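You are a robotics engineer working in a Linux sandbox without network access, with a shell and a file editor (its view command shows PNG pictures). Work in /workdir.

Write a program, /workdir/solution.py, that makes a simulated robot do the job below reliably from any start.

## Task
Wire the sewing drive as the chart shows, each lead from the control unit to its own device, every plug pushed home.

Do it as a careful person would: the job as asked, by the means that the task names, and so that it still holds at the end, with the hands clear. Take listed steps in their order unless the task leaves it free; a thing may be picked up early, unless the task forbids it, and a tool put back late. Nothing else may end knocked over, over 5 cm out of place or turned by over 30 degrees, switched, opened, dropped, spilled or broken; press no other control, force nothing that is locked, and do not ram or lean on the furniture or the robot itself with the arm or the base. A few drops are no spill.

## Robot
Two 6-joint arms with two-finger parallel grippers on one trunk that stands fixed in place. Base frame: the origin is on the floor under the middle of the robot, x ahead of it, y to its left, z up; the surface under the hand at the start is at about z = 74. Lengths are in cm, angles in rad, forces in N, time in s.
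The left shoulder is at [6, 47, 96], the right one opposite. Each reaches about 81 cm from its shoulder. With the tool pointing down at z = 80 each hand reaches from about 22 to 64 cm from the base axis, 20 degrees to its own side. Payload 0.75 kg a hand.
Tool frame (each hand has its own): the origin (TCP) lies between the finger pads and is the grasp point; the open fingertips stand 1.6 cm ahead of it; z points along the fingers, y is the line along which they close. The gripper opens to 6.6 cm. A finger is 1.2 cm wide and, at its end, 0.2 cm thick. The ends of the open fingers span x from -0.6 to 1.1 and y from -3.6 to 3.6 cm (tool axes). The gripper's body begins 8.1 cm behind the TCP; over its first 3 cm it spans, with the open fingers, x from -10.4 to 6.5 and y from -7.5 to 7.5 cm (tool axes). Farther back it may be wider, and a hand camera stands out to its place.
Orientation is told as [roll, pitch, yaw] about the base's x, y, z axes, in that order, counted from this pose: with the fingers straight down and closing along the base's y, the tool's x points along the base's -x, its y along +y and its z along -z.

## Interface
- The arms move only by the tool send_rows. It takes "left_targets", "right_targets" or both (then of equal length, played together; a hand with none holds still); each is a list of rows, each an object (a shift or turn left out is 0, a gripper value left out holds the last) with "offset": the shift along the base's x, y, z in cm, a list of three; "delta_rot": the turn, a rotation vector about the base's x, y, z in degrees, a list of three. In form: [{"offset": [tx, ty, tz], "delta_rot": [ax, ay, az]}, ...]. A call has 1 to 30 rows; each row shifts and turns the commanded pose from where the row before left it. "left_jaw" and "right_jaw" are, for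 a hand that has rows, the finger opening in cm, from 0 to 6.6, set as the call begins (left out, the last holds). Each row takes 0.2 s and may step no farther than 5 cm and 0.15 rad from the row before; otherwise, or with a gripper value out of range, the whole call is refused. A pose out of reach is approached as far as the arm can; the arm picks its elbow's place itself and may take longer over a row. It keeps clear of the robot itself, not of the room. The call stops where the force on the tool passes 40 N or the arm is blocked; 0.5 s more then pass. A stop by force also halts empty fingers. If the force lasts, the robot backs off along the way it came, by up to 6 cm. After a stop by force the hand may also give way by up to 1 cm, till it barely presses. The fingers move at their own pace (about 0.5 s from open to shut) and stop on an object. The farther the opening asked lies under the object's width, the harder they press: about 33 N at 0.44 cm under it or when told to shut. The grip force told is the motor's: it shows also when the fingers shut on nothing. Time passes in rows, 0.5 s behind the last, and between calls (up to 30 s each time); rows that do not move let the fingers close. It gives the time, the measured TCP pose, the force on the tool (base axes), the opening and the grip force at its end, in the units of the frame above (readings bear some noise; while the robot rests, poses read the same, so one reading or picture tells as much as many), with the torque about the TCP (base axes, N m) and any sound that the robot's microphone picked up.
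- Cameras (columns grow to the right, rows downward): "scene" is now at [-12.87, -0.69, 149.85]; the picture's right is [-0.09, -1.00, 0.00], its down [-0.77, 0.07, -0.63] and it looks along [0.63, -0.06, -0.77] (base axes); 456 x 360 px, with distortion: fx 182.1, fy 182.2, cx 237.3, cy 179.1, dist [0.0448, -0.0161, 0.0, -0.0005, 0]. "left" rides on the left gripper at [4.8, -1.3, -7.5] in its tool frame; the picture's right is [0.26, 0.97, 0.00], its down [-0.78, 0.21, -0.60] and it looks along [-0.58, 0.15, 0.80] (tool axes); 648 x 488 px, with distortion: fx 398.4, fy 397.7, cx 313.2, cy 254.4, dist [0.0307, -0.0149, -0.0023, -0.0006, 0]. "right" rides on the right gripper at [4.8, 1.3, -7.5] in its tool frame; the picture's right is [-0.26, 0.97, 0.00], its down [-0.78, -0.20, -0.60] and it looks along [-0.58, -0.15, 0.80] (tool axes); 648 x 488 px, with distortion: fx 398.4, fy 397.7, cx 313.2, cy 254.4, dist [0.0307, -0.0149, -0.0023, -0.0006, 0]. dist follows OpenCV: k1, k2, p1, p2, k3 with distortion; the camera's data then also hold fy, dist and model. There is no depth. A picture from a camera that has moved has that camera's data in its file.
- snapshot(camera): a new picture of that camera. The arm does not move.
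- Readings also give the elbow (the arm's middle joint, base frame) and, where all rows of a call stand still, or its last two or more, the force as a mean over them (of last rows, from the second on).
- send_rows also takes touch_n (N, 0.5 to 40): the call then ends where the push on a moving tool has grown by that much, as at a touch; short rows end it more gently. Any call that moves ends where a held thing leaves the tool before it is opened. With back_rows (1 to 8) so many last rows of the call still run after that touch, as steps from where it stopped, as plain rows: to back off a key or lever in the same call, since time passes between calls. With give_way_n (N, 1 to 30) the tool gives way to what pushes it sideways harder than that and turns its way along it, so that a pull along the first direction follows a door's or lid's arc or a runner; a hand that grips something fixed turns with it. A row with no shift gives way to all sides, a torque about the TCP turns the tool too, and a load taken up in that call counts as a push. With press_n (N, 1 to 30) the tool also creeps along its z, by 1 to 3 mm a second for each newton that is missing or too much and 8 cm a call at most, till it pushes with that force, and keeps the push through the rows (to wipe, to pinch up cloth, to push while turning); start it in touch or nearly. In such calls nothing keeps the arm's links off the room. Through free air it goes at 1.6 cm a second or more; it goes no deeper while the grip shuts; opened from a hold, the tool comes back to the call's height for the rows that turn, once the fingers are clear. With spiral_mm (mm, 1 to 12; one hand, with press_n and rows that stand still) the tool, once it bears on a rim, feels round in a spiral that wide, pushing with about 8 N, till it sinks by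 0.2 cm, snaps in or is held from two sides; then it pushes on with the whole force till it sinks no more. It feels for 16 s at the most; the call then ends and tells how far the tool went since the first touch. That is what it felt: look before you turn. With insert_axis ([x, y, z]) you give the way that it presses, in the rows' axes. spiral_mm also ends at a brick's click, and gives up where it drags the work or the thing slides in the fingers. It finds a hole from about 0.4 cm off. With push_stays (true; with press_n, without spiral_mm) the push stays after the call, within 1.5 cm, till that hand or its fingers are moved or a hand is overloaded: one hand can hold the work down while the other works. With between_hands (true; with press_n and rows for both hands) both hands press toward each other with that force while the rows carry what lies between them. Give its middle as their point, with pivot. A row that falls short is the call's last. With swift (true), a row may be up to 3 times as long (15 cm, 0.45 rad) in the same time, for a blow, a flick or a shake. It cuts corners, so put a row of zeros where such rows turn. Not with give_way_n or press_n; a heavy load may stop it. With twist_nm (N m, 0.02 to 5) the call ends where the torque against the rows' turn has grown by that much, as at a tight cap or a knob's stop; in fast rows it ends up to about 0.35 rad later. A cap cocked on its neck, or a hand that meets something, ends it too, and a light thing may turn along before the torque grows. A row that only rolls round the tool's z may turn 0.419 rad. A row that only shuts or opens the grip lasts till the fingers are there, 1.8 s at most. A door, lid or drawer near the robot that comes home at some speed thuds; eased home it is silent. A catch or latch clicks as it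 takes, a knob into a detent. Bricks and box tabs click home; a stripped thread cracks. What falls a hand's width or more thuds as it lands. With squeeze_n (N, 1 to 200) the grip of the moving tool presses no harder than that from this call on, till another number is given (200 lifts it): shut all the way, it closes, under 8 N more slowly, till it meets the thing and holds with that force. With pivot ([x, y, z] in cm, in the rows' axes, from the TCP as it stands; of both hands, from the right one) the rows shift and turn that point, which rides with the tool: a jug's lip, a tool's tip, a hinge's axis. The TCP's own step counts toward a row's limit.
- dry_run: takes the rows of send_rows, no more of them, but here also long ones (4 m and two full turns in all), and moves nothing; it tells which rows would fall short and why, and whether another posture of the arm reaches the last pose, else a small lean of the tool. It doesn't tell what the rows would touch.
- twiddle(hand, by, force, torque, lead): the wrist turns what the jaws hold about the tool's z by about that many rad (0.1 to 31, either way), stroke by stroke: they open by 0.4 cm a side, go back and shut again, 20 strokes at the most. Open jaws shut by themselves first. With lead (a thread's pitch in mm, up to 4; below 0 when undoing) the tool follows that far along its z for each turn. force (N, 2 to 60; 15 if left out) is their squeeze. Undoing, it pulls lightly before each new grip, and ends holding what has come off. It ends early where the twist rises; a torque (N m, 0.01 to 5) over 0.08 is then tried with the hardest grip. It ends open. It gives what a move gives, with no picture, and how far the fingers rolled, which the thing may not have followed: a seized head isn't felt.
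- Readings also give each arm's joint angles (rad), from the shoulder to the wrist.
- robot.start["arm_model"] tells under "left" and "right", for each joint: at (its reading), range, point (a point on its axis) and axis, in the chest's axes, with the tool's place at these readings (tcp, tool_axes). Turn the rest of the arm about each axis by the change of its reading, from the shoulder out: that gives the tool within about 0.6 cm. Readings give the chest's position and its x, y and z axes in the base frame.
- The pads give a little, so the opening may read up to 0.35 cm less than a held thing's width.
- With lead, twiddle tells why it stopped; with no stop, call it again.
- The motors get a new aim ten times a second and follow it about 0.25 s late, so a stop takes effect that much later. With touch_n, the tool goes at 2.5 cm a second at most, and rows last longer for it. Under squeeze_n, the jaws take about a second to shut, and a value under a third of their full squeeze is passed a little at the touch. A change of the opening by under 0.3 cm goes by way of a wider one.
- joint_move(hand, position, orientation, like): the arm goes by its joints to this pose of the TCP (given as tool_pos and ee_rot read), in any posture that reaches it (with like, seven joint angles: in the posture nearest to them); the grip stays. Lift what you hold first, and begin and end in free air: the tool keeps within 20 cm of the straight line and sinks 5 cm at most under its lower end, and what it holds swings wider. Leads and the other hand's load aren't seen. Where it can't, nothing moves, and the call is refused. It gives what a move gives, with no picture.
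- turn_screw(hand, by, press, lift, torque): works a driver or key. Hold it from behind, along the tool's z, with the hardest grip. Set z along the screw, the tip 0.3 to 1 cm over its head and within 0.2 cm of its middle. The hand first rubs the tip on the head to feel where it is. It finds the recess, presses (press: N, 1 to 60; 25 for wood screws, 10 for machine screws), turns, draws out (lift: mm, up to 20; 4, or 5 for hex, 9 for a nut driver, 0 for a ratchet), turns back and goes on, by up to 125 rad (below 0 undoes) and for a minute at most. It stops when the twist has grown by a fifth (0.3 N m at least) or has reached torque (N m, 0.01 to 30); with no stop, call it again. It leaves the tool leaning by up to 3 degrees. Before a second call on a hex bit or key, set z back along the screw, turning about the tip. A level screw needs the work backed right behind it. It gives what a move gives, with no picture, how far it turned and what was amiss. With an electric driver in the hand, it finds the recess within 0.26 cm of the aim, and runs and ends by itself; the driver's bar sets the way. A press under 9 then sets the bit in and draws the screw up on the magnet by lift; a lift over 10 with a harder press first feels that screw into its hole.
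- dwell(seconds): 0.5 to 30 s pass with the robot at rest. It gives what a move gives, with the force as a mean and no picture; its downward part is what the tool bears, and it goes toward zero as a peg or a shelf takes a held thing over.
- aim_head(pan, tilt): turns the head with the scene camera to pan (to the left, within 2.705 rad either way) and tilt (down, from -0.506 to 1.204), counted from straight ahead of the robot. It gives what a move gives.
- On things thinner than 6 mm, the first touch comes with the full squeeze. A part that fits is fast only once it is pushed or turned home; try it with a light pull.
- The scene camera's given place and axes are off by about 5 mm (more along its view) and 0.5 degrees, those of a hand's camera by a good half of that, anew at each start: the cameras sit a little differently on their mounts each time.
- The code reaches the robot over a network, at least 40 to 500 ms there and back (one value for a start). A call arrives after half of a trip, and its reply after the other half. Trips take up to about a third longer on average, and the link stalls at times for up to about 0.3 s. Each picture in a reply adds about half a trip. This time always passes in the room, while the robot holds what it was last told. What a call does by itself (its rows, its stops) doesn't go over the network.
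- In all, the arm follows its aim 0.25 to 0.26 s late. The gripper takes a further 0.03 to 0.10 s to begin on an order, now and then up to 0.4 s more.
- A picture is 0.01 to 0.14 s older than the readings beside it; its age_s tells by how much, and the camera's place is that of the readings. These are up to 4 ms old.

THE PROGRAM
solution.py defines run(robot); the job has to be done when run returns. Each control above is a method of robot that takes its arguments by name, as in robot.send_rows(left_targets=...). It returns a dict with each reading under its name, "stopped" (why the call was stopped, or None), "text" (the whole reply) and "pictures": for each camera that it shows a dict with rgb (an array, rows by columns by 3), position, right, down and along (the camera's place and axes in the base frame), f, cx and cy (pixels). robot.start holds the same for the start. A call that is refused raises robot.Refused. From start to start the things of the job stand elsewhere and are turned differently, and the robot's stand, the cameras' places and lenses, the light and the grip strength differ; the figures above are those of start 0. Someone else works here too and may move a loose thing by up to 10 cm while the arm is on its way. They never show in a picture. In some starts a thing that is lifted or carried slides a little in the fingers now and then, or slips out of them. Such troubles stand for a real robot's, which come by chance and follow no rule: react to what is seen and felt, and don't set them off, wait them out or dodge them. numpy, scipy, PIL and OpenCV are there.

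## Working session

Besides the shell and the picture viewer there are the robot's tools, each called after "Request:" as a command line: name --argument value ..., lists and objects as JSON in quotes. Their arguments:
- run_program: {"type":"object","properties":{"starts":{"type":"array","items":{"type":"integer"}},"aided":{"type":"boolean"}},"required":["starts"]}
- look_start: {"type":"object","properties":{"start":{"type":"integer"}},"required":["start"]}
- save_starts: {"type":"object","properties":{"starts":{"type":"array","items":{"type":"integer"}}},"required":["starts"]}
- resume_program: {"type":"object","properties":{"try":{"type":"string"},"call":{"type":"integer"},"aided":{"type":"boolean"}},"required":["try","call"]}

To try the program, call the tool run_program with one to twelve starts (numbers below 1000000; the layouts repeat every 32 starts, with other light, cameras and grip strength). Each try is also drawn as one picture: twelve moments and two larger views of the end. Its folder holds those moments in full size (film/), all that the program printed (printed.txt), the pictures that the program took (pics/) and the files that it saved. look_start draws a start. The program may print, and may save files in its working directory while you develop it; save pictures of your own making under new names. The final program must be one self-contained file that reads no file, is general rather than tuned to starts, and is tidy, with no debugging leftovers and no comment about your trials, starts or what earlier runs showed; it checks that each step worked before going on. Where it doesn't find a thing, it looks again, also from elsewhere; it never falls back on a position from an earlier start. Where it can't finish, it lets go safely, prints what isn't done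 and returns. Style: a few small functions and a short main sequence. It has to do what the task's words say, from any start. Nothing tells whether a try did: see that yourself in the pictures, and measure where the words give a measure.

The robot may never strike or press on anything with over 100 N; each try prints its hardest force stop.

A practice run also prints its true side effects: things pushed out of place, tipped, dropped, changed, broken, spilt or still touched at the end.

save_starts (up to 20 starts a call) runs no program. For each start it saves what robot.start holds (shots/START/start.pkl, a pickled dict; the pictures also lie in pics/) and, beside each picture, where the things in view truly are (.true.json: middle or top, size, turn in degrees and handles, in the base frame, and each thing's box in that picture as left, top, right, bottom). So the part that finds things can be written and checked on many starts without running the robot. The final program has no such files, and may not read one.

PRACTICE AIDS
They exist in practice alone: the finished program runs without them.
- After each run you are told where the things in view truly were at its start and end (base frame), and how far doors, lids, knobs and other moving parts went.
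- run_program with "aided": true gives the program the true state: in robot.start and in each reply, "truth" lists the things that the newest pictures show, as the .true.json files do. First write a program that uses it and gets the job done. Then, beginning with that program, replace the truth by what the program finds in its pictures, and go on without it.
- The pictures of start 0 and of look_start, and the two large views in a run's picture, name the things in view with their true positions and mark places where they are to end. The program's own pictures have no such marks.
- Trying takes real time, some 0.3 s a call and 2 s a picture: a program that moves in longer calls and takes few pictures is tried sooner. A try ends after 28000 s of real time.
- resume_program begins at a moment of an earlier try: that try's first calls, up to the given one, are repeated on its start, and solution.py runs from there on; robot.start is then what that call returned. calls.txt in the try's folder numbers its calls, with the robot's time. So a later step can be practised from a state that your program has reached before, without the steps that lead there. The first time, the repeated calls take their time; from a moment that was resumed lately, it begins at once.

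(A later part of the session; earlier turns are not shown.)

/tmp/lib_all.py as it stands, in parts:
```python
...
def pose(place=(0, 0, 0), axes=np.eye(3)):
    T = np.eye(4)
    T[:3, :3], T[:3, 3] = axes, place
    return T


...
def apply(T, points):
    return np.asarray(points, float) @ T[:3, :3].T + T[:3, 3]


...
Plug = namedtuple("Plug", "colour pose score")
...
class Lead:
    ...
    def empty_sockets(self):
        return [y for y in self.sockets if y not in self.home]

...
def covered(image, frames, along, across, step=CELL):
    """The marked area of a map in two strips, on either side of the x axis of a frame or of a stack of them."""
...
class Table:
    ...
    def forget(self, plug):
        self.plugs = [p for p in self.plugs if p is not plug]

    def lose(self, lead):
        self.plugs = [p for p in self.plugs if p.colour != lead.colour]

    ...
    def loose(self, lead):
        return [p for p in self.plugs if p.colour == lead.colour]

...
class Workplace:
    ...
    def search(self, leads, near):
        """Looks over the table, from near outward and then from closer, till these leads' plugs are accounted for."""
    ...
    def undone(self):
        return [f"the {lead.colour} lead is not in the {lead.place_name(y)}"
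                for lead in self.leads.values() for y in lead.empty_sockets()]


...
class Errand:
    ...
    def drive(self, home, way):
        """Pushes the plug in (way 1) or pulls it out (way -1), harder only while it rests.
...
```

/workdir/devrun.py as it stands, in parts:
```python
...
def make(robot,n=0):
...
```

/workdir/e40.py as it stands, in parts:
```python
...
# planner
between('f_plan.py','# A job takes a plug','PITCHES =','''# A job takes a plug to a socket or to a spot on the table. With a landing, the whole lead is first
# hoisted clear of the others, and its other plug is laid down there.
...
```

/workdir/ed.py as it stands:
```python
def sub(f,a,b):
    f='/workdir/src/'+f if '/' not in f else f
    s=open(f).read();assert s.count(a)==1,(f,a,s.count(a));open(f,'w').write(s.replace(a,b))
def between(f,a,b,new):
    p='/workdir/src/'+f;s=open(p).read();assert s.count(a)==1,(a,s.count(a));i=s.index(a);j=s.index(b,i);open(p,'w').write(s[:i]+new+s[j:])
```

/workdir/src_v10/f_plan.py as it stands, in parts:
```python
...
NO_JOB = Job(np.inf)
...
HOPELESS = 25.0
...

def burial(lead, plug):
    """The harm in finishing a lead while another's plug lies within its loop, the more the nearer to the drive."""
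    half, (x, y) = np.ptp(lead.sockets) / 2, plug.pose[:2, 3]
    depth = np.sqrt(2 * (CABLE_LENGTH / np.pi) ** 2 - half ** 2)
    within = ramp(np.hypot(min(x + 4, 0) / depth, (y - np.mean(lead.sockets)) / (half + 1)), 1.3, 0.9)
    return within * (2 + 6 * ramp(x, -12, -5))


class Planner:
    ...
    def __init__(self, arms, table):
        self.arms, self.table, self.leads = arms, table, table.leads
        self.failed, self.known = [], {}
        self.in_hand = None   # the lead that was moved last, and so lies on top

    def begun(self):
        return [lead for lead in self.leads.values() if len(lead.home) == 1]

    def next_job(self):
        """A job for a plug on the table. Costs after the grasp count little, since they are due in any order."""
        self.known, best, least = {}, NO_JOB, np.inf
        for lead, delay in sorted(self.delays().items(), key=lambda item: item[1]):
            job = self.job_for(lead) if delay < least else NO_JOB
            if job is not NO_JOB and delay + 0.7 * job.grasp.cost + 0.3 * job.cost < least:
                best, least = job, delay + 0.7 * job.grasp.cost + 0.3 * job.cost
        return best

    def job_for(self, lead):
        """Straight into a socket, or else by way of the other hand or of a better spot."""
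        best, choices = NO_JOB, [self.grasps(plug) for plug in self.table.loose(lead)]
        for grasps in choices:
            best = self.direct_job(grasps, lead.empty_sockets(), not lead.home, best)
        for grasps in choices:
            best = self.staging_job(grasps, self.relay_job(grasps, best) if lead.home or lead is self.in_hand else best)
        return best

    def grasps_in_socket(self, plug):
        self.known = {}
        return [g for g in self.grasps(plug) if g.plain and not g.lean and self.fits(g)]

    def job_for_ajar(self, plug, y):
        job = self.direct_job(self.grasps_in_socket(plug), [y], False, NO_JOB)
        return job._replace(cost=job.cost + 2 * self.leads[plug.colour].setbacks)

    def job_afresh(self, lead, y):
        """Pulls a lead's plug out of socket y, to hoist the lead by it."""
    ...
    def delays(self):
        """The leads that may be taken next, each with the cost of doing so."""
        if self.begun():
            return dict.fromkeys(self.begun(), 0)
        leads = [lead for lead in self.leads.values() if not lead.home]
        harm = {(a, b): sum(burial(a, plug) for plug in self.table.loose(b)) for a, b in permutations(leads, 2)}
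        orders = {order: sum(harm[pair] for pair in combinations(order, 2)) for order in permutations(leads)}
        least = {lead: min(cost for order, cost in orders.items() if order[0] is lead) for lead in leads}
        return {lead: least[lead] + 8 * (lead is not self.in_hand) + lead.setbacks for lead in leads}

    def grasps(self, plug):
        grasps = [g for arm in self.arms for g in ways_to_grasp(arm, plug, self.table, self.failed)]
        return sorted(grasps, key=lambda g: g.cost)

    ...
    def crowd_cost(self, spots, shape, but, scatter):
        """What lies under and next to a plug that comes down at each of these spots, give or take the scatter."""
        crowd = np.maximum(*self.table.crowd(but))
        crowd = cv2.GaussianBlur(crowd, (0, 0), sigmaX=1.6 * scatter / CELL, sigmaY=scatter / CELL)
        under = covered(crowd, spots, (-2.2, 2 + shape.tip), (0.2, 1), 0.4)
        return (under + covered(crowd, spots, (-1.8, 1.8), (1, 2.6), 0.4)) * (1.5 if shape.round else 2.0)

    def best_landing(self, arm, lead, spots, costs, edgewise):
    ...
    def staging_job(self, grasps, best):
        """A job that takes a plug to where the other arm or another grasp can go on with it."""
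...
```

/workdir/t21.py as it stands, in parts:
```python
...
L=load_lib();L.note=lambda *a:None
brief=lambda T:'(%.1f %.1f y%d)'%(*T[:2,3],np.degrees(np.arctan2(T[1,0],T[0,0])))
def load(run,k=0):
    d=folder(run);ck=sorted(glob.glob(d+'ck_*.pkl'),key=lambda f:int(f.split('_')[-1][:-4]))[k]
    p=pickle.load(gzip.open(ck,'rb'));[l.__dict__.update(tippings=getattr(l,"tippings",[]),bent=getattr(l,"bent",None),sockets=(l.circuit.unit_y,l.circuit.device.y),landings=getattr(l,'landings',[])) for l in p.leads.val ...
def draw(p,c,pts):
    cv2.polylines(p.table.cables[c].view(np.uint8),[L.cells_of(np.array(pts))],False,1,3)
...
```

```bash
cd /workdir; cat src/b_rig.py; cat t21.py; cat ed.py; cat ev.sh; cat build.py; cat t60.py; cat devrun.py | head -120
```

```text
# ---------------------------------------------------------------- the drive's parts

SOCKET_Z = 3.2
PLATE = (1.405, 1.11)   # half width and height of a socket's plate
HOLES = {"jack": (0.36,), "flat": (0.76, 0.28), "square": (0.65, 0.445), "barrel": (0.315,)}
Box = namedtuple("Box", "y half_width height dark")
Circuit = namedtuple("Circuit", "name kind unit_y device")
CONTROL_UNIT = Box(0.0, 11.35, 7.43, True)
CIRCUITS = [   # in the order of the chart's rows
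    Circuit("pedal", "jack", 8.4, Box(37.0, 4.1, 6.37, True)),
    Circuit("motor", "flat", 4.2, Box(22.5, 4.9, 6.3, False)),
    Circuit("panel", "square", 0.0, Box(-20.0, 4.6, 6.35, False)),
    Circuit("needle", "jack", -4.2, Box(-30.5, 2.68, 6.3, False)),
    Circuit("lamp", "barrel", -8.4, Box(-39.5, 2.8, 6.33, True)),
]
BOXES = [CONTROL_UNIT] + [c.device for c in CIRCUITS]
BOX_DEPTH = 5.0
CHART = pose((7.7, -4.57, 0.6), turn(np.radians(30) * Y))
CHART_ROWS = 23.5 - 3.735 * np.arange(5)
CHART_PLUGS = (7.15, -5.35)
TABLE_EDGE_X = -28.0


def outline(y, z, half_y, half_z, bright_outside, slack, sides="lrtb", step=0.35, trim=0.15):
    """Points on a rectangle in the plane x = 0; a row is place, tangent, bright side, slack."""
    rows = []
    for side in sides:
        out = {"l": Y, "r": -Y, "t": Z, "b": -Z}[side]
        along, reach, half = (Z, half_y, half_z) if side in "lr" else (Y, half_z, half_y)
        for s in np.linspace(trim - half, half - trim, max(2, int(2 * half / step))):
            place = y * Y + z * Z + reach * out + s * along
            rows.append(np.r_[place, along, out if bright_outside else -out, slack])
    return rows


def socket_edges(y, kind, dark_box):
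    rows = outline(y, SOCKET_Z, *PLATE, not dark_box, 0.01 if dark_box else 0.02)
    hole = HOLES[kind]
    if len(hole) == 2:
        return rows + outline(y, SOCKET_Z, *hole, True, 0.01, step=0.2, trim=0.1)
    spokes = [turn(a * X) @ Y for a in np.arange(12) * np.pi / 6]
    return rows + [np.r_[y * Y + SOCKET_Z * Z + hole[0] * s, np.cross(X, s), s, 0.01] for s in spokes]


def chart_edges():
    rows = outline(13.88, 16.0, 5.45, 9.7, True, 0.03, "lb", 0.7, 0.7)
    rows += outline(0.05, 15.0, 21.0, 15.0, False, 0.05, "lr", 1.5, 0.7)
    for v in CHART_ROWS:
        rows += outline(13.88, v + 1.85, 5.45, 0.85, True, 0.03, "r", 0.6)
        rows += outline(-12.9, v, 6.35, 1.57, True, 0.03, "tbr", 1.0, 0.7)
        rows += outline(0.9, v, 5.0, 0.37, True, 0.04, "b", 0.7, 0.7)
        for u in CHART_PLUGS:
            rows += outline(u, v, 1.25, 0.85, True, 0.04, "tb", 0.6, 0.35)
    rows, axes = np.array(rows), CHART[:3, :3].T
    return np.c_[apply(CHART, rows[:, :3]), rows[:, 3:6] @ axes, rows[:, 6:9] @ axes, rows[:, 9]]


def drive_edges():
    rows = []
    for c in CIRCUITS:
        rows += socket_edges(c.unit_y, c.kind, True) + socket_edges(c.device.y, c.kind, c.device.dark)
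    for b in BOXES:
        foot = 0.2 if b.dark else 0.31
        rows += outline(b.y, (b.height + foot) / 2, b.half_width, (b.height - foot) / 2, b.dark, 0.06, "lrb", 0.6, 0.4)
        rows += outline(b.y, b.height / 2, b.half_width, b.height / 2 - 0.12, True, 0.1, "t", 0.8, 0.4)
    return np.array(rows)


DRIVE_EDGES, CHART_EDGES = drive_edges(), chart_edges()

# One finger as convex parts in the tool frame, y counted outward from its pad.
FINGER = [
    np.array([(-0.62, 0, 1.65), (0.62, 0, 1.65), (-0.62, 0.25, 1.65), (0.62, 0.25, 1.65),
              (-1.25, 0, -3), (-1.25, 2.0, -3), (1.8, 0, -3), (1.8, 2.0, -3),
              (-1.8, 0, -7), (-1.8, 3, -7), (2.0, 0.2, -5.5), (2.0, 2.3, -5.5)]),
    np.array([(1.9 + 0.95 * np.cos(a), y, -4.9 + 0.95 * np.sin(a))
              for a in np.arange(12) * np.pi / 6 for y in (0.5, 2.5)]
             + [(2, 0.9, -6.6), (1, 3.2, -6.6), (2, 3.2, -6.6)]),
]
FINGER_FACES = [ConvexHull(part).equations for part in FINGER]


def block(low, high, step=1.2):
    """Points on the faces of a box."""
    points = np.array(list(product(*[np.linspace(a, b, int((b - a) / step) + 2) for a, b in zip(low, high)])))
    return points[((points == low) | (points == high)).any(1)]


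# The rest of the hand in the tool frame: its rail, its camera, the housing opposite that, and the wrist.
HAND = np.concatenate([block((-2.5, -7.5, -11), (3, 7.5, -8.1)), block((3, -3, -12), (7, 3, -7)),
                       block((-10.4, -2.2, -14.5), (-2.5, 2.2, -9)), block((-3, -3, -21), (3, 3, -11), 2.5)])
HAND_CORNERS = np.c_[HAND, np.ones(len(HAND))][ConvexHull(HAND).vertices]
FINGER_POINTS = np.concatenate([s * FINGER[0][:4] + (1 - s) * FINGER[0][[4, 6, 5, 7]] for s in np.linspace(0.2, 0.8, 4)]
                               + FINGER)
# What stands on the bench, each as its lowest and highest corner: the boxes with a margin at their brows,
# the treadle, the motor, the sensor's knob, the lamp's neck and head, and the leaning chart in steps.
FIXTURES = [((x, b.y - b.half_width, z), (BOX_DEPTH + 0.5, b.y + b.half_width, b.height + 0.1))
            for b in BOXES for x, z in ((0, 0), (-0.5, b.height - 0.6))] + [
    ((0, 32.5, 0), (24, 41.5, 7)), ((5, 14, 0), (16, 32, 11.5)), ((0.4, -32.6, 0), (4.6, -28.4, 9.6)),
    ((1.6, -40.4, 0), (3.4, -38.6, 24)), ((4, -43, 14), (20, -31, 26)),
] + [((5.6 + 0.577 * z, -30, z), (40, 21, z + 4)) for z in range(0, 28, 4)]


from shots import *
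import gzip
L=load_lib();L.note=lambda *a:None
brief=lambda T:'(%.1f %.1f y%d)'%(*T[:2,3],np.degrees(np.arctan2(T[1,0],T[0,0])))
def load(run,k=0):
    d=folder(run);ck=sorted(glob.glob(d+'ck_*.pkl'),key=lambda f:int(f.split('_')[-1][:-4]))[k]
    p=pickle.load(gzip.open(ck,'rb'));[l.__dict__.update(tippings=getattr(l,"tippings",[]),bent=getattr(l,"bent",None),sockets=(l.circuit.unit_y,l.circuit.device.y),landings=getattr(l,'landings',[])) for l in p.leads.values()];return p
def draw(p,c,pts):
    cv2.polylines(p.table.cables[c].view(np.uint8),[L.cells_of(np.array(pts))],False,1,3)
if __name__=='__main__':
  for run in sys.argv[1:]:
    p=load(run);print(run,"base",p.arms[0].base()[:3,3])
    for k in range(18):
        t=time.time();j=p.planner.next_job()
        if j is L.NO_JOB: print('none',p.undone());break
        g=j.grasp;lead=p.leads[g.plug.colour]
        print('  %.0fs'%(time.time()-t),g.arm.name[0],g.plug.colour,'%.1f g%.1f'%(j.cost,g.cost),'a%.1f p%d'%(g.along,np.degrees(g.slant)),brief(g.plug.pose),*(['spot',brief(j.spot)] if j.spot is not None else ['to',j.socket]),*(['land',brief(j.landing)] if j.landing is not None else []))
        p.table.forget(g.plug);p.table.cables[g.plug.colour][:]=False;p.planner.in_hand=lead
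        if j.socket is not None: lead.home.add(j.socket)
        if j.landing is not None: p.table.lose(lead);p.table.plugs.append(L.Plug(lead.colour,j.landing,1.0));lead.landings.append(j.landing)
        if j.spot is not None: p.table.plugs.append(L.Plug(lead.colour,j.spot,1.0))
        if not lead.empty_sockets():
            h=np.ptp(lead.sockets)/2;dp=np.sqrt(2*(42/np.pi)**2-h*h);a=np.linspace(0,np.pi,30)
            draw(p,lead.colour,np.c_[-4-dp*np.sin(a),np.mean(lead.sockets)+h*np.cos(a)])
def sub(f,a,b):
    f='/workdir/src/'+f if '/' not in f else f
    s=open(f).read();assert s.count(a)==1,(f,a,s.count(a));open(f,'w').write(s.replace(a,b))
def between(f,a,b,new):
    p='/workdir/src/'+f;s=open(p).read();assert s.count(a)==1,(a,s.count(a));i=s.index(a);j=s.index(b,i);open(p,'w').write(s[:i]+new+s[j:])
#!/bin/bash
for d in runs/$1*; do echo "== $d"; grep -E "${3:-JOB|TROUBLE|HOME|route|Trace|Error|TEXT}" $d/out.txt | sed -E 's/ lean -?0.0//; s/ +/ /g; s/ PEEK done \[[^]]*\]//; s/spot False //; s/landing False //; s/landing/land/; s/ 0\.[78] yaw/ y/g; s/the (left|right) arm fell short/short/; s/; the commanded pose.*//' | cut -c1-${2:-150}; done
import glob,re
src=''.join(open(f).read() for f in sorted(glob.glob('/workdir/src/*.py')))
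out='\n'.join(l for l in src.split('\n') if not l.strip().startswith('note('))
open('/workdir/final.py','w').write(out.rstrip()+'\n');compile(out,'final','exec')
assert 'note(' not in out
print(len(out.split('\n')),'lines, longest',max(map(len,out.split('\n'))))
import glob,re,sys,numpy as np
S={'yellow':(8.4,37),'red':(4.2,22.5),'blue':(0,-20),'green':(-4.2,-30.5),'white':(-8.4,-39.5)}
def rad(c,x,y):
    half=np.ptp(S[c])/2;depth=np.sqrt(2*(42/np.pi)**2-half**2)
    return np.hypot(min(x+4,0)/depth,(y-np.mean(S[c]))/(half+1))
rows=[]
for d in sorted(sum([glob.glob('runs/%s_start*/out.txt'%p) for p in sys.argv[1:]],[])):
    home={c:set() for c in S};job=None
    for l in open(d):
        w=l.split()
        if ' JOB ' in l:
            x,y,z=map(float,re.search(r'from \(([-\d.]+) ([-\d.]+) ([-\d.]+)',l).groups())
            r=sorted((round(rad(c,x,y),2),c[0]) for c in S if len(home[c])==2 and c!=w[3])
            job=dict(run=d[5:-8],n=w[0],c=w[3],r=r[:2],x=x,y=y,crossed='crossed' in l,g=float(w[7]),along=w[8],ev=[],hoist='landing False' not in l,z=z,lift=False,seat=False);rows.append(job)
        elif ' HOME ' in l: home[w[2]].add(w[3])
        elif job and ' width ' in l: job['lift']=True
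        elif job and 'at rim' in l: job['seat']=True
        elif job and 'squarely' in l: job['lift']=False
        elif job and 'TEXT' in l and not job['seat']:
            for k,t in (('pop','POP'),('passed its limit','STOP'),('left the tool','SLIP')):
                if k in l and t not in job['ev']: job['ev'].append(t)
rows=[j for j in rows if j['z']<2.5 and j['lift']]
for lo,hi in ((0,.5),(.5,.7),(.7,.85),(.85,1),(1,1.15),(1.15,1.3),(1.3,1.6),(1.6,99)):
    R=[j for j in rows if lo<=(j['r'][0][0] if j['r'] else 9)<hi]
    print(lo,hi,'n',len(R),'hoists',sum(j['hoist'] for j in R),'events',sum(bool(j['ev']) for j in R))
for j in rows:
    if j['ev']: print(j['run'],j['n'],j['c'],[(float(a),b) for a,b in j['r']],j['x'],j['y'],'crossed'*j['crossed'],j['g'],j['along'],'hoist'*j['hoist'],j['ev'])
"""dev wrapper: logging, shots, checkpoints"""
from devtools import *
import devtools,os,traceback,gzip
ORIG={0:(48,-7),1:(48,3),2:(53,3),4:(53,8)}
def make(robot,n=0):
    L=load_lib();robot=Spy(robot,n);t0=time.time();st={'o':None,'arm':None}
    L.note=lambda *a: log(robot.n,*[('%.2f'%x if isinstance(x,(float,np.floating)) else x) for x in a])
    L.brief=lambda T:'(%.1f %.1f %.1f yaw %d)'%(*T[:3,3],np.degrees(np.arctan2(T[1,0],T[0,0])))
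    def origin():
        for t in robot.truth or []:
            if t['name']=='wiring chart': st['o']=(np.array(t['centre']),np.radians(t['yaw']+90))
        if st['o'] is None: return None
        c,y=st['o'];return L.pose(c*[1,1,0]+74*L.Z,L.turn(y*L.Z))@L.pose((-17.4,4.5,0))
    def truth_gap(p):
        B=origin()
        if B is None: return ''
        tip={'yellow':3,'green':3,'white':.95,'red':.9,'blue':1.3}[p.colour]
        c=[L.inverse(B)@L.pose(t['centre'],L.turn(np.radians(t['yaw']+90)*L.Z)@L.turn(np.radians(t['tilt']-90)*L.Y))@L.pose(((1-tip)/2,0,0)) for t in robot.truth if t['name']==p.colour+' plug']
        if not c: return 'no truth'
        T=min(c,key=lambda T:L.apart(T,p.pose));D=L.inverse(T)@p.pose
        return 'vs truth %s pitch %.1f yaw %.1f'%(D[:3,3],-np.degrees(D[2,0]),np.degrees(D[1,0]))
    L.truth_gap=truth_gap
    def peek(tag,e):
        r=robot.snapshot(camera='scene');B=origin();os.makedirs('peeks',exist_ok=True)
        cv2.imwrite('peeks/%04d_%s.png'%(robot.n,tag),r['pictures']['scene']['rgb'][...,::-1])
        if B is None: return tag
        out=[]
        for t in robot.truth or []:
            if t['name'].endswith('plug'):
                c=L.apply(L.inverse(B),t['centre'])
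                if e is None or t['name'][:-5]==e.colour or (c[2]>1.6 and not (abs(c[2]-3.2)<.3 and c[0]>-2.7)): out.append('%s(%.1f %.1f %.1f y%d t%d)'%(t['name'][0],*c,L.wrap(np.radians(t['yaw']+90))*57.3,t['tilt']))
        return 'PEEK %s %s %s'%(tag,e and e.arm.force.round(),' '.join(out))
    L.peek=peek
    look=L.Arm.look;os.makedirs('shots',exist_ok=True)
    def look2(a,*k,**kw):
        c0=a.camera_model(a.q)[0];v=look(a,*k,**kw);origin()
        log(robot.n,'   look',a.name,v.located,L.brief(a.tool()),'jump',(L.gap(v.camera,c0)*[1,1,1,57,57,57]),'rt %d'%(time.time()-t0))
        pickle.dump(dict(n=robot.n,name=a.name,pic={**robot.pic,'rgb':cv2.imencode('.png',robot.pic['rgb'])[1]},camera=v.camera,mount=a.mount(),tool=a.tool(),opening=a.opening,truth=robot.truth,q=a.q,wood=a.wood,bench=origin()),open('shots/%04d.pkl'%robot.n,'wb'))
        return v
    L.Arm.look=look2
    choose=L.Workplace.choose_job
    def choose2(p):
        pickle.dump(p,gzip.open('ck_%d.pkl'%robot.n,'wb',1));log(robot.n,'CHECKPOINT cpu %d'%time.process_time())
        j=choose(p);log(robot.n,'   plugs',[(q.colour[0],L.brief(q.pose),round(float(q.score),2)) for q in p.table.plugs]);return j
    L.Workplace.choose_job=choose2
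    flags=open('/workdir/flags.txt').read().split() if os.path.exists('/workdir/flags.txt') else []
    if 'side' in flags:
        wh=L.way_to_hoist
        L.way_to_hoist=lambda arm,shape,hold,edge,start,landing: wh(arm,shape,hold,(not edge) if not shape.round else edge,start,landing)
    if 'flat' in flags:
        def choose3(p):
            if not any(p.leads[c].empty_sockets() for c in ('red','blue')) or robot.n>520: return L.NO_JOB
            for c in ('yellow','green','white'): p.leads[c].setbacks=60
            return choose2(p)
        L.Workplace.choose_job=choose3
    return L,robot
def run(robot):
    L,robot=make(robot)
    try: L.run(robot)
    except Exception: log(traceback.format_exc());raise
def resume(robot,run_,n):
    L,robot=make(robot,n)
    p=pickle.load(gzip.open('/workdir/runs/%s/ck_%d.pkl'%(run_,n),'rb'))
    for a in p.arms: a.robot=robot
    return L,robot,p
```

```bash
cd /workdir; ls runs | sed 's/_.*//' | uniq -c | tail -12; python t60.py 028 029 030 031 032 033 034 035; df -h . | tail -1
```

```text
      4 024
      3 025
      8 026
      8 027
      4 028
      8 029
      8 030
     12 031
      2 032
      6 033
     10 034
     12 035
0 0.5 n 22 hoists 16 events 2
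0.5 0.7 n 26 hoists 16 events 3
0.7 0.85 n 25 hoists 16 events 3
0.85 1 n 27 hoists 15 events 2
1 1.15 n 51 hoists 34 events 1
1.15 1.3 n 68 hoists 47 events 1
1.3 1.6 n 137 hoists 89 events 0
1.6 99 n 416 hoists 223 events 1
028_start36 162 blue [(0.82, 'r')] -9.6 20.9  0.5 -0.10 hoist ['POP']
029_start65 524 blue [(0.38, 'r'), (0.73, 'y')] -10.0 14.4 crossed 7.3 -2.35 hoist ['SLIP']
029_start66 568 white [(0.85, 'r'), (1.34, 'y')] -16.5 9.3  1.0 -0.10 hoist ['STOP']
029_start78 479 red [(1.02, 'g'), (1.2, 'b')] -17.7 -19.3 crossed 18.4 -2.35 hoist ['STOP']
029_start78 513 red [(1.26, 'g'), (1.42, 'b')] -20.8 -20.5  9.2 0.35 hoist ['STOP']
030_start74 434 red [(0.33, 'y'), (2.81, 'w')] -8.1 22.2  0.7 -0.10  ['SLIP']
030_start75 560 blue [(0.74, 'r'), (1.21, 'y')] -14.7 9.8  5.9 0.35 hoist ['SLIP']
030_start75 574 blue [(0.8, 'r'), (1.27, 'y')] -15.1 8.9 crossed 12.4 -0.10 hoist ['POP']
031_start97 559 blue [(0.6, 'g'), (0.93, 'w')] -10.9 -12.9  10.9 -0.55 hoist ['SLIP']
031_start97 586 blue [(0.69, 'g'), (1.02, 'w')] -12.9 -14.2 crossed 14.5 -0.10 hoist ['STOP']
035_start129 111 red [] -20.7 6.2  0.1 -0.10  ['SLIP']
035_start147 540 yellow [(0.9, 'w'), (1.12, 'g')] -12.7 -30.3 crossed 10.6 -0.10 hoist ['POP']
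035_start179 435 yellow [(0.55, 'w'), (0.87, 'g')] -9.1 -28.5  7.4 -0.95 hoist ['STOP', 'POP']
/dev/vda        252G  7.9G   74G  10% /
```

```bash
cd /workdir; cat > t61.py <<'E'
import re,numpy as np
S={'yellow':(8.4,37),'red':(4.2,22.5),'blue':(0,-20),'green':(-4.2,-30.5),'white':(-8.4,-39.5)}
def rad(c,x,y):
    half=np.ptp(S[c])/2;depth=np.sqrt(2*(42/np.pi)**2-half**2)
    return np.hypot(min(x+4,0)/depth,(y-np.mean(S[c]))/(half+1))
import glob,sys
n=0;both=0
for d in sorted(sum([glob.glob('runs/%s_start*/out.txt'%p) for p in sys.argv[1:]],[])):
    home={c:set() for c in S};pl='';last=None
    for l in open(d):
        w=l.split()
        if '   plugs' in l: pl=l
        if ' HOME ' in l: home[w[2]].add(w[3])
        if ' JOB ' in l:
            x,y,z=map(float,re.search(r'from \(([-\d.]+) ([-\d.]+) ([-\d.]+)',l).groups())
            R=lambda x,y:min([(round(float(rad(c,x,y)),2),c[0]) for c in S if len(home[c])==2 and c!=w[3]],default=(9,''))
            if z<2.5 and R(x,y)[0]<1.1 and not home[w[3]] and last!=w[3]:
                o=[(float(a),float(b)) for a,b in re.findall(r"\('%s', '\(([-\d.]+) ([-\d.]+)"%w[3][0],pl) if abs(float(a)-x)+abs(float(b)-y)>1]
                print(d[5:-8],w[0],w[3],(x,y),R(x,y),'g',w[7],'other',[(p,R(*p)) for p in o])
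            last=w[3]
E
python t61.py 028 029 030 031 032 033 034 035
```

```text
028_start33 165 blue (-10.0, 14.4) (0.38, 'r') g 5.1 other [((-12.6, 14.6), (0.53, 'r'))]
028_start36 162 blue (-9.6, 20.9) (0.82, 'r') g 0.5 other [((-13.2, 19.5), (0.82, 'r'))]
028_start41 145 red (-13.2, -7.5) (0.62, 'b') g 7.8 other [((-9.6, -9.1), (0.36, 'b'))]
029_start65 524 blue (-10.0, 14.4) (0.38, 'r') g 7.3 other [((-12.1, 14.3), (0.5, 'r'))]
029_start66 568 white (-16.5, 9.3) (0.85, 'r') g 1.0 other [((-21.4, 7.2), (1.21, 'r'))]
029_start68 161 blue (-9.6, 20.9) (0.82, 'r') g 1.6 other [((-13.2, 19.7), (0.84, 'r'))]
029_start69 173 red (-10.8, -9.0) (0.43, 'b') g 0.3 other [((-14.4, -8.1), (0.67, 'b'))]
029_start72 174 red (-10.5, -9.6) (0.41, 'b') g 0.1 other [((-14.1, -9.1), (0.63, 'b'))]
029_start72 284 yellow (-6.3, -20.4) (0.96, 'b') g 4.2 other [((-10.0, -16.8), (0.72, 'b'))]
029_start73 362 red (-13.2, -7.5) (0.62, 'b') g 0.6 other [((-9.7, -9.0), (0.37, 'b'))]
029_start78 479 red (-17.7, -19.3) (1.02, 'g') g 18.4 other [((-23.1, -20.1), (1.42, 'g'))]
029_start79 513 blue (-19.5, 16.1) (0.98, 'r') g 3.1 other [((-16.3, 14.6), (0.75, 'r'))]
030_start64 220 yellow (-7.5, -29.1) (0.45, 'w') g 0.1 other [((-11.2, -28.6), (0.73, 'w'))]
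030_start71 480 green (-14.8, 31.7) (1.05, 'y') g 8.1 other [((-12.7, 30.6), (0.87, 'y'))]
030_start74 230 yellow (-6.1, -26.1) (0.23, 'w') g 0.5 other [((-9.7, -24.9), (0.53, 'w'))]
030_start75 560 blue (-14.7, 9.8) (0.74, 'r') g 5.9 other [((-10.9, 8.1), (0.66, 'r'))]
030_start75 656 blue (-14.8, 9.3) (0.77, 'r') g 4.9 other [((-10.2, 9.5), (0.53, 'r'))]
030_start76 372 white (-12.4, -4.8) (0.71, 'b') g 0.3 other [((-15.9, -3.0), (0.98, 'b'))]
030_start77 385 yellow (-11.5, -22.5) (0.66, 'g') g 9.7 other [((-13.9, -22.2), (0.81, 'g'))]
030_start77 536 red (-11.4, -19.8) (0.57, 'g') g 3.3 other []
031_start101 361 red (-14.5, -8.1) (0.68, 'b') g 0.7 other [((-10.8, -8.8), (0.44, 'b'))]
031_start102 313 white (-10.3, 0.5) (1.03, 'b') g 0.1 other [((-13.6, 0.0), (1.09, 'b'))]
031_start104 122 red (-10.5, -9.6) (0.41, 'b') g 0.1 other [((-14.1, -9.3), (0.63, 'b'))]
031_start104 233 yellow (-9.4, -19.0) (0.88, 'b') g 6.1 other [((-6.1, -20.1), (0.93, 'b'))]
031_start106 380 yellow (-6.1, -26.1) (0.23, 'w') g 0.3 other [((-9.7, -24.9), (0.53, 'w'))]
031_start107 510 blue (-10.9, 8.1) (0.66, 'r') g 12.5 other [((-14.4, 9.6), (0.73, 'r'))]
031_start109 381 yellow (-12.7, -31.5) (0.93, 'w') g 8.7 other [((-10.2, -30.0), (0.68, 'w'))]
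031_start110 507 red (-16.8, -19.2) (0.95, 'g') g 12.3 other [((-23.2, -20.1), (1.43, 'g'))]
031_start111 242 red (-4.0, -11.1) (0.78, 'w') g 6.9 other [((-6.3, -10.3), (0.85, 'w'))]
031_start111 550 blue (-19.5, 12.9) (0.94, 'r') g 5.7 other [((-15.4, 11.9), (0.7, 'r'))]
031_start96 371 yellow (-8.7, -30.4) (0.59, 'w') g 2.1 other [((-17.4, -22.2), (1.25, 'w'))]
031_start97 316 blue (-10.0, 14.4) (0.38, 'r') g 1.2 other [((-13.0, 14.6), (0.56, 'r'))]
031_start97 559 blue (-10.9, -12.9) (0.6, 'g') g 10.9 other [((-15.3, 24.8), (0.92, 'y'))]
031_start98 283 blue (-9.3, 14.0) (0.33, 'r') g 1.7 other [((-5.5, 15.6), (0.24, 'r'))]
034_start115 593 yellow (-12.4, -30.1) (0.86, 'w') g 2.7 other [((-9.1, -28.6), (0.55, 'w'))]
034_start48 554 white (-20.2, -10.2) (1.01, 'b') g 0.1 other [((-18.1, -7.9), (0.9, 'b'))]
034_start49 514 red (-15.3, -25.8) (1.02, 'g') g 0.3 other [((-19.9, -28.2), (1.4, 'g'))]
034_start51 535 yellow (-12.4, -30.3) (0.87, 'w') g 7.9 other [((-9.3, -28.6), (0.57, 'w'))]
034_start52 286 white (-7.2, -10.3) (0.2, 'b') g 0.1 other [((-12.3, -7.6), (0.56, 'b'))]
034_start53 486 yellow (-10.6, -37.5) (1.02, 'w') g 0.3 other [((-14.2, -38.5), (1.29, 'w'))]
034_start83 600 yellow (-9.3, -28.8) (0.57, 'w') g 6.1 other [((-12.6, -30.3), (0.89, 'w'))]
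034_start85 495 yellow (-10.6, -37.3) (1.01, 'w') g 0.1 other [((-14.2, -38.5), (1.29, 'w'))]
035_start129 529 blue (-10.0, 14.4) (0.38, 'r') g 9.7 other [((-12.0, 14.1), (0.49, 'r'))]
035_start134 308 white (-10.3, 0.5) (1.03, 'b') g 0.1 other [((-13.6, 0.0), (1.09, 'b'))]
035_start137 361 red (-13.2, -7.5) (0.62, 'b') g 0.6 other [((-9.7, -9.0), (0.37, 'b'))]
035_start143 327 red (-4.0, -10.8) (0.07, 'b') g 7.0 other [((-6.3, -10.3), (0.15, 'b'))]
035_start143 457 green (-14.5, 32.0) (1.04, 'y') g 4.1 other [((-8.7, 32.4), (0.74, 'y'))]
035_start144 460 white (-20.4, -7.5) (1.05, 'b') g 5.5 other [((-18.1, -6.3), (0.94, 'b'))]
035_start146 546 white (-17.8, -2.8) (1.08, 'b') g 13.8 other [((-15.9, -1.6), (1.06, 'b'))]
035_start147 520 yellow (-9.1, -28.6) (0.55, 'w') g 6.9 other [((-12.9, -30.3), (0.91, 'w'))]
035_start148 278 white (-14.8, -13.2) (0.73, 'b') g 0.1 other [((-8.7, -11.7), (0.33, 'b'))]
035_start149 484 yellow (-10.6, -37.3) (1.01, 'w') g 0.1 other [((-14.2, -38.5), (1.29, 'w'))]
035_start162 278 blue (-9.1, 14.0) (0.31, 'r') g 1.6 other [((-5.5, 15.3), (0.21, 'r'))]
035_start179 409 yellow (-9.3, -28.5) (0.56, 'w') g 6.7 other [((-12.6, -30.1), (0.88, 'w'))]
```

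```bash
cd /workdir; cp -r src src_v11; cat > e1.py <<'E'
from ed import *
f='f_plan.py'
sub(f,'''def burial(lead, plug):
    """The harm in finishing a lead while another's plug lies within its loop, the more the nearer to the drive."""
    half, (x, y) = np.ptp(lead.sockets) / 2, plug.pose[:2, 3]
''','''def burial(lead, spots):
    """The harm in finishing a lead while another's plug lies at each of these spots, and so within its loop."""
    half, x, y = np.ptp(lead.sockets) / 2, spots[..., 0, 3], spots[..., 1, 3]
''')
sub(f,"np.hypot(min(x + 4, 0) / depth","np.hypot(np.minimum(x + 4, 0) / depth")
sub(f,'''        self.in_hand = None   # the lead that was moved last, and so lies on top
''','''        self.in_hand = None   # the lead that was moved last, and so lies on top
        self.loops = {}   # the leads whose loops are to be kept free, each with a weight
''')
sub(f,'''                best, least = job, delay + 0.7 * job.grasp.cost + 0.3 * job.cost
        return best
''','''                best, least = job, delay + 0.7 * job.grasp.cost + 0.3 * job.cost
        clearing = NO_JOB if best is NO_JOB or self.begun() else self.clearing_job(self.leads[best.grasp.plug.colour])
        return clearing if clearing.cost < HOPELESS else best

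    def waiting(self):
        return [lead for lead in self.leads.values() if not lead.home]

    def harm(self, lead, other):
        return sum(burial(lead, plug.pose) for plug in self.table.loose(other))

    def clearing_job(self, lead):
        """A job that takes another lead out of the loop that this one will make."""
        best = NO_JOB
        for other in self.waiting():
            if other is not lead and other.setbacks < 2 and self.harm(lead, other) > 1.5:
                self.loops = {a: 3 if a is lead else 0.5 for a in self.waiting() if a is not other}
                for plug in self.table.loose(other):
                    best = self.staging_job(self.grasps(plug), best)
        self.loops = {}
        return best
''')
between(f,'''        leads = [lead for lead in self.leads.values() if not lead.home]
        harm =''','        orders =','''        leads = self.waiting()
        harm = {pair: self.harm(*pair) for pair in permutations(leads, 2)}
''')
sub(f,'''        return (under + covered(crowd, spots, (-1.8, 1.8), (1, 2.6), 0.4)) * (1.5 if shape.round else 2.0)
''','''        beside = covered(crowd, spots, (-1.8, 1.8), (1, 2.6), 0.4)
        buried = sum(weight * burial(lead, spots) for lead, weight in self.loops.items())
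        return (under + beside) * (1.5 if shape.round else 2.0) + buried
''')
E
python e1.py
cat > t62.py <<'E'
from t21 import *
from t61b import rad
verbose='-v' in sys.argv
for run in [a for a in sys.argv[1:] if a[0]!='-']:
    p=load(run);out=[];bur=0;tt=time.time();tot=0
    p.planner.loops={}
    for k in range(24):
        t=time.time();j=p.planner.next_job()
        if j is L.NO_JOB: break
        g=j.grasp;lead=p.leads[g.plug.colour];tot+=j.cost
        r=min([rad(c,*g.plug.pose[:2,3]) for c,l in p.leads.items() if len(l.home)==2],default=9) if not lead.home and p.planner.in_hand is not lead else 9
        r=min([rad(c,*g.plug.pose[:2,3]) for c in getattr(lead,'over',[])],default=9);lead.over=[]
        bur+=r<1.1
        out.append((g.plug.colour[0].upper() if j.spot is None else g.plug.colour[0])+'!'*int(r<1.1)+('%d'%g.cost if g.cost>4 else ''))
        if verbose: print('  %.0fs'%(time.time()-t),g.arm.name[0],g.plug.colour,'%.1f g%.1f'%(j.cost,g.cost),'a%.1f p%d'%(g.along,np.degrees(g.slant)),brief(g.plug.pose),*(['spot',brief(j.spot)] if j.spot is not None else ['to',j.socket]),*(['land',brief(j.landing)] if j.landing is not None else []),'r %.2f'%r)
        p.table.forget(g.plug);p.table.cables[g.plug.colour][:]=False;p.planner.in_hand=lead
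        if j.socket is not None: lead.home.add(j.socket);lead.setbacks=0
        else: lead.setbacks+=1
        if j.landing is not None: p.table.lose(lead);p.table.plugs.append(L.Plug(lead.colour,j.landing,1.0));lead.landings.append(j.landing)
        if j.spot is not None:
            p.table.plugs.append(L.Plug(lead.colour,j.spot,1.0))
            if j.landing is not None:
                a,b=j.spot,j.landing;s=np.linspace(0,1,30)[:,None]
                for m in range(2,60):
                    P=[L.apply(a,(-3.5,0,0)),L.apply(a,(-3.5-m,0,0)),L.apply(b,(-3.5-m,0,0)),L.apply(b,(-3.5,0,0))]
                    C=(1-s)**3*P[0]+3*s*(1-s)**2*P[1]+3*s*s*(1-s)*P[2]+s**3*P[3]
                    if np.linalg.norm(np.diff(C,axis=0),axis=1).sum()>40: break
                draw(p,lead.colour,C)
        if not lead.empty_sockets():
            h=np.ptp(lead.sockets)/2;dp=np.sqrt(2*(42/np.pi)**2-h*h);a=np.linspace(0,np.pi,30)
            draw(p,lead.colour,np.c_[-4-dp*np.sin(a),np.mean(lead.sockets)+h*np.cos(a)])
            for l in p.leads.values(): l.over=getattr(l,'over',[])+[lead.colour]
    print(run,len(out),'buried',bur,'cost %d'%tot,'%ds'%(time.time()-tt),' '.join(out),p.undone() or '',flush=True)
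E
sed -n 1,5p t61.py > t61b.py
grep -n "def load_lib" -A12 devtools.py; ls -d runs/029* runs/030* runs/034*; python t62.py -v 034_start51 029_start65
```

```text
3:def load_lib(parts='abcdefgh'):
4-    import glob,types
5-    m=types.ModuleType('lib');sys.modules['lib']=m
6-    src=''.join(open(f).read() for f in sorted(glob.glob('/workdir/src/*.py')) if f.split('/')[-1][0] in parts)
7-    import os
8-    if not os.path.exists('/tmp/lib_all.py') or open('/tmp/lib_all.py').read()!=src: open('/tmp/lib_all.py','w').write(src)
9-    exec(compile(src,'/tmp/lib_all.py','exec'),m.__dict__);return m
10-class Spy:
11-    """records calls and the newest truth"""
12-    def __init__(s,robot,n=0): s.r=robot;s.start=robot.start;s.Refused=robot.Refused;s.n=n;s.truth=robot.start.get('truth');s.pic=None
13-    def __getattr__(s,k):
14-        if k.startswith('__'): raise AttributeError(k)
15-        def f(**a):
runs/029_start65
runs/029_start66
runs/029_start68
runs/029_start69
runs/029_start72
runs/029_start73
runs/029_start78
runs/029_start79
runs/030_start64
runs/030_start67
runs/030_start70
runs/030_start71
runs/030_start74
runs/030_start75
runs/030_start76
runs/030_start77
runs/034_start115
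runs/034_start48
runs/034_start49
runs/034_start50
runs/034_start51
runs/034_start52
runs/034_start53
runs/034_start82
runs/034_start83
runs/034_start85
  2s r yellow 17.5 g0.3 a-0.1 p35 (-9.3 -28.5 y-69) spot (-18.0 22.0 y29) land (-10.0 0.0 y-70) r 9.00
  1s r white 0.8 g0.1 a-0.1 p20 (-17.4 8.3 y80) to -8.4 land (-12.0 -42.0 y-95) r 9.00
  0s r white 0.6 g0.1 a-0.1 p20 (-12.0 -42.0 y-95) to -39.5 r 9.00
  1s l green 10.0 g0.1 a-0.1 p28 (-12.1 43.2 y119) spot (-18.0 4.0 y-30) land (-17.0 32.0 y87) r 4.13
  1s r green 1.5 g0.1 a-0.1 p20 (-18.0 4.0 y-30) to -30.5 land (-17.0 -2.0 y105) r 9.00
  0s r green 1.0 g0.1 a-0.1 p28 (-17.0 -2.0 y105) to -4.2 r 9.00
  2s l yellow 16.3 g0.1 a-0.1 p20 (-18.0 22.0 y29) spot (-18.0 24.0 y-120) land (-14.5 48.0 y81) r 2.97
  0s l blue 16.1 g1.7 a-0.1 p10 (-4.8 24.6 y-120) spot (-18.0 14.0 y29) land (-12.0 42.0 y106) r 2.93
  0s r blue 6.8 g3.4 a-0.1 p35 (-18.0 14.0 y29) to 0.0 land (-10.0 -20.0 y-64) r 9.00
  0s r blue 0.6 g0.6 a-0.6 p10 (-10.0 -20.0 y-64) to -20.0 r 9.00
  1s l yellow 7.3 g0.7 a-0.6 p40 (-14.5 48.0 y81) to 8.4 land (-17.0 38.0 y76) r 5.31
  0s l yellow 0.3 g0.1 a-0.1 p20 (-17.0 38.0 y76) to 37.0 r 9.00
  0s r red 22.6 g0.4 a-0.1 p40 (-21.3 -24.6 y70) to 4.2 land (-10.0 -24.0 y-63) r 1.37
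  0s r red 14.2 g0.1 a-0.1 p-20 (-10.0 -24.0 y-63) spot (-18.0 6.0 y-90) r 9.00
  0s l red 1.2 g0.4 a-0.1 p40 (-18.0 6.0 y-90) to 22.5 r 9.00
034_start51 15 buried 0 cost 116 8s y W W g G G y b B B Y Y R r R 
  1s l blue 22.6 g4.4 a-0.9 p10 (-10.0 14.4 y-100) spot (-18.0 -1.0 y0) land (-12.0 28.0 y106) r 9.00
  2s r red 13.4 g0.1 a-0.1 p28 (-10.9 -7.8 y90) spot (-12.0 7.0 y59) land (-19.0 -24.0 y-74) r 9.00
  0s l red 4.6 g0.1 a-0.1 p20 (-12.0 7.0 y59) to 4.2 land (-19.0 24.0 y88) r 9.00
  0s l red 3.4 g3.4 a-0.9 p0 (-19.0 24.0 y88) to 22.5 r 9.00
  2s l green 11.3 g0.1 a-0.1 p20 (-7.0 42.0 y70) spot (-9.0 -7.0 y0) land (-17.0 26.0 y74) r 2.83
  1s r green 2.0 g0.1 a-0.1 p20 (-9.0 -7.0 y0) to -4.2 land (-14.5 -34.0 y-71) r 9.00
  0s r green 0.5 g0.1 a-0.1 p20 (-14.5 -34.0 y-71) to -30.5 r 9.00
  2s r blue 17.6 g2.3 a-0.1 p10 (-18.0 -1.0 y0) spot (-18.0 -27.0 y119) land (-10.0 -48.0 y-69) r 1.55
  0s r blue 5.4 g0.4 a-0.1 p40 (-10.0 -48.0 y-69) to 0.0 land (-17.0 -32.0 y-104) r 9.00
  0s r blue 0.6 g0.6 a-0.6 p10 (-17.0 -32.0 y-104) to -20.0 r 9.00
  1s r yellow 10.3 g0.1 a-0.1 p28 (-6.1 -35.4 y-69) spot (-10.5 9.0 y59) land (-10.0 -12.0 y-88) r 1.28
  0s l yellow 0.9 g0.1 a-0.1 p20 (-10.5 9.0 y59) to 8.4 land (-17.0 30.0 y81) r 9.00
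  0s l yellow 0.6 g0.1 a-0.1 p20 (-17.0 30.0 y81) to 37.0 r 9.00
  0s r white 3.9 g3.1 a-0.9 p28 (-15.4 2.0 y90) to -8.4 land (-14.5 -40.0 y-71) r 1.30
  0s r white 0.7 g0.1 a-0.1 p28 (-14.5 -40.0 y-71) to -39.5 r 9.00
029_start65 15 buried 0 cost 97 9s b4 r R R g G G b B B y Y Y W W 
```

```bash
cd /workdir; sed -i 's/3 if a is lead else 0.5/3 if a is lead else 1/' src/f_plan.py; sed -i "s/^    p.planner.loops={}/    p.planner.loops={}\n    if '-o' in sys.argv: L.Planner.clearing_job=lambda s,l:L.NO_JOB/" t62.py; R="$(ls -d runs/029* runs/030* runs/034_start4? runs/034_start5? | sed 's/runs.//')"; (python t62.py -o $R > /tmp/o.txt &) ; python t62.py $R > /tmp/n.txt; paste -d'\n' /tmp/o.txt /tmp/n.txt
```

```text
029_start65 14 buried 1 cost 70 7s r R R g G G y Y Y W W b!5 B B 
029_start65 14 buried 0 cost 81 12s b4 r R R y Y Y W W B B g G G 
029_start66 14 buried 0 cost 78 7s r g G G B b B R R y Y Y W W 
029_start66 14 buried 0 cost 82 9s w r g G G B4 B R R y Y Y W W 
029_start68 14 buried 1 cost 90 7s r R R g G8 G W W B!4 b B y Y Y 
029_start68 14 buried 1 cost 93 11s r R R g G8 G y Y Y W W B!4 b B 
029_start69 14 buried 1 cost 66 9s b B B r! R R g G G y Y Y W W 
029_start69 14 buried 0 cost 64 12s r b B B R R g G G y Y Y W W 
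029_start72 13 buried 1 cost 76 7s B B r! R R y Y Y g G G W7 W 
029_start72 15 buried 0 cost 101 12s r y g G G B b B Y Y w W W R R 
029_start73 14 buried 1 cost 101 5s b Y y Y W W R r R g G G B!12 B 
029_start73 15 buried 0 cost 95 10s w r b B B R R y Y Y W W g G G 
029_start78 14 buried 0 cost 70 10s b B B y Y Y W W g G G r R R 
029_start78 14 buried 0 cost 70 8s b B B y Y Y W W g G G r R R 
029_start79 13 buried 2 cost 89 6s Y y Y W W r!7 R R g G G B!9 B 
029_start79 14 buried 1 cost 89 9s g Y y Y W W b B B r!7 R R G G 
030_start64 14 buried 1 cost 65 7s W W b B B y! Y Y g G G r R R 
030_start64 14 buried 0 cost 68 8s y W W b B B Y Y g G G r R R 
030_start67 13 buried 0 cost 67 7s b B B y Y Y W W G G r R R 
030_start67 13 buried 0 cost 67 7s b B B y Y Y W W G G r R R 
030_start70 14 buried 1 cost 67 8s b B B y Y Y r R R W! W g G G 
030_start70 15 buried 0 cost 92 8s w b B B y Y Y W W g G4 G r R R 
030_start71 13 buried 0 cost 58 6s B B y Y Y W W r R R g G G 
030_start71 13 buried 0 cost 58 6s B B y Y Y W W r R R g G G 
030_start74 14 buried 1 cost 83 8s W W b B9 B y! Y Y r R R g G G 
030_start74 15 buried 0 cost 91 10s y W W b y Y Y B B r R R g G G 
030_start75 15 buried 1 cost 116 8s y Y8 Y w W W G g G r R R B!5 b B 
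030_start75 16 buried 0 cost 138 12s b b r R R y Y Y w W W G g G B B 
030_start76 13 buried 2 cost 61 7s B B y Y Y W! W r R R g! G G 
030_start76 14 buried 0 cost 79 13s w B B g y Y Y G G W W r R R 
030_start77 13 buried 1 cost 66 8s r W W b B B R R G G y!6 Y Y 
030_start77 15 buried 0 cost 76 13s w b r R R B B y Y Y W W g G G 
034_start48 11 buried 0 cost 39 7s G G B5 B R R y Y Y W W 
034_start48 11 buried 0 cost 39 7s G G B5 B R R y Y Y W W 
034_start49 14 buried 0 cost 102 8s b B8 B y Y8 Y W W g G G R r R 
034_start49 14 buried 0 cost 95 8s b B8 B g y Y Y W W G G R r R 
034_start50 14 buried 0 cost 82 8s B b B y Y Y W W r R R g G G 
034_start50 14 buried 0 cost 82 8s B b B y Y Y W W r R R g G G 
034_start51 14 buried 1 cost 105 7s W W b4 B6 B y! Y Y g G G R r R 
034_start51 14 buried 0 cost 98 7s y W W g G G b B B Y Y R r R 
034_start52 14 buried 1 cost 91 7s b B B y Y7 Y W! W g G G R r R 
034_start52 15 buried 0 cost 90 9s w b B B g G G y Y Y W W R r R 
034_start53 14 buried 0 cost 73 8s W W g G G b B B r R R y Y Y 
034_start53 13 buried 0 cost 69 6s y W W b B B Y Y G G r R R 
```

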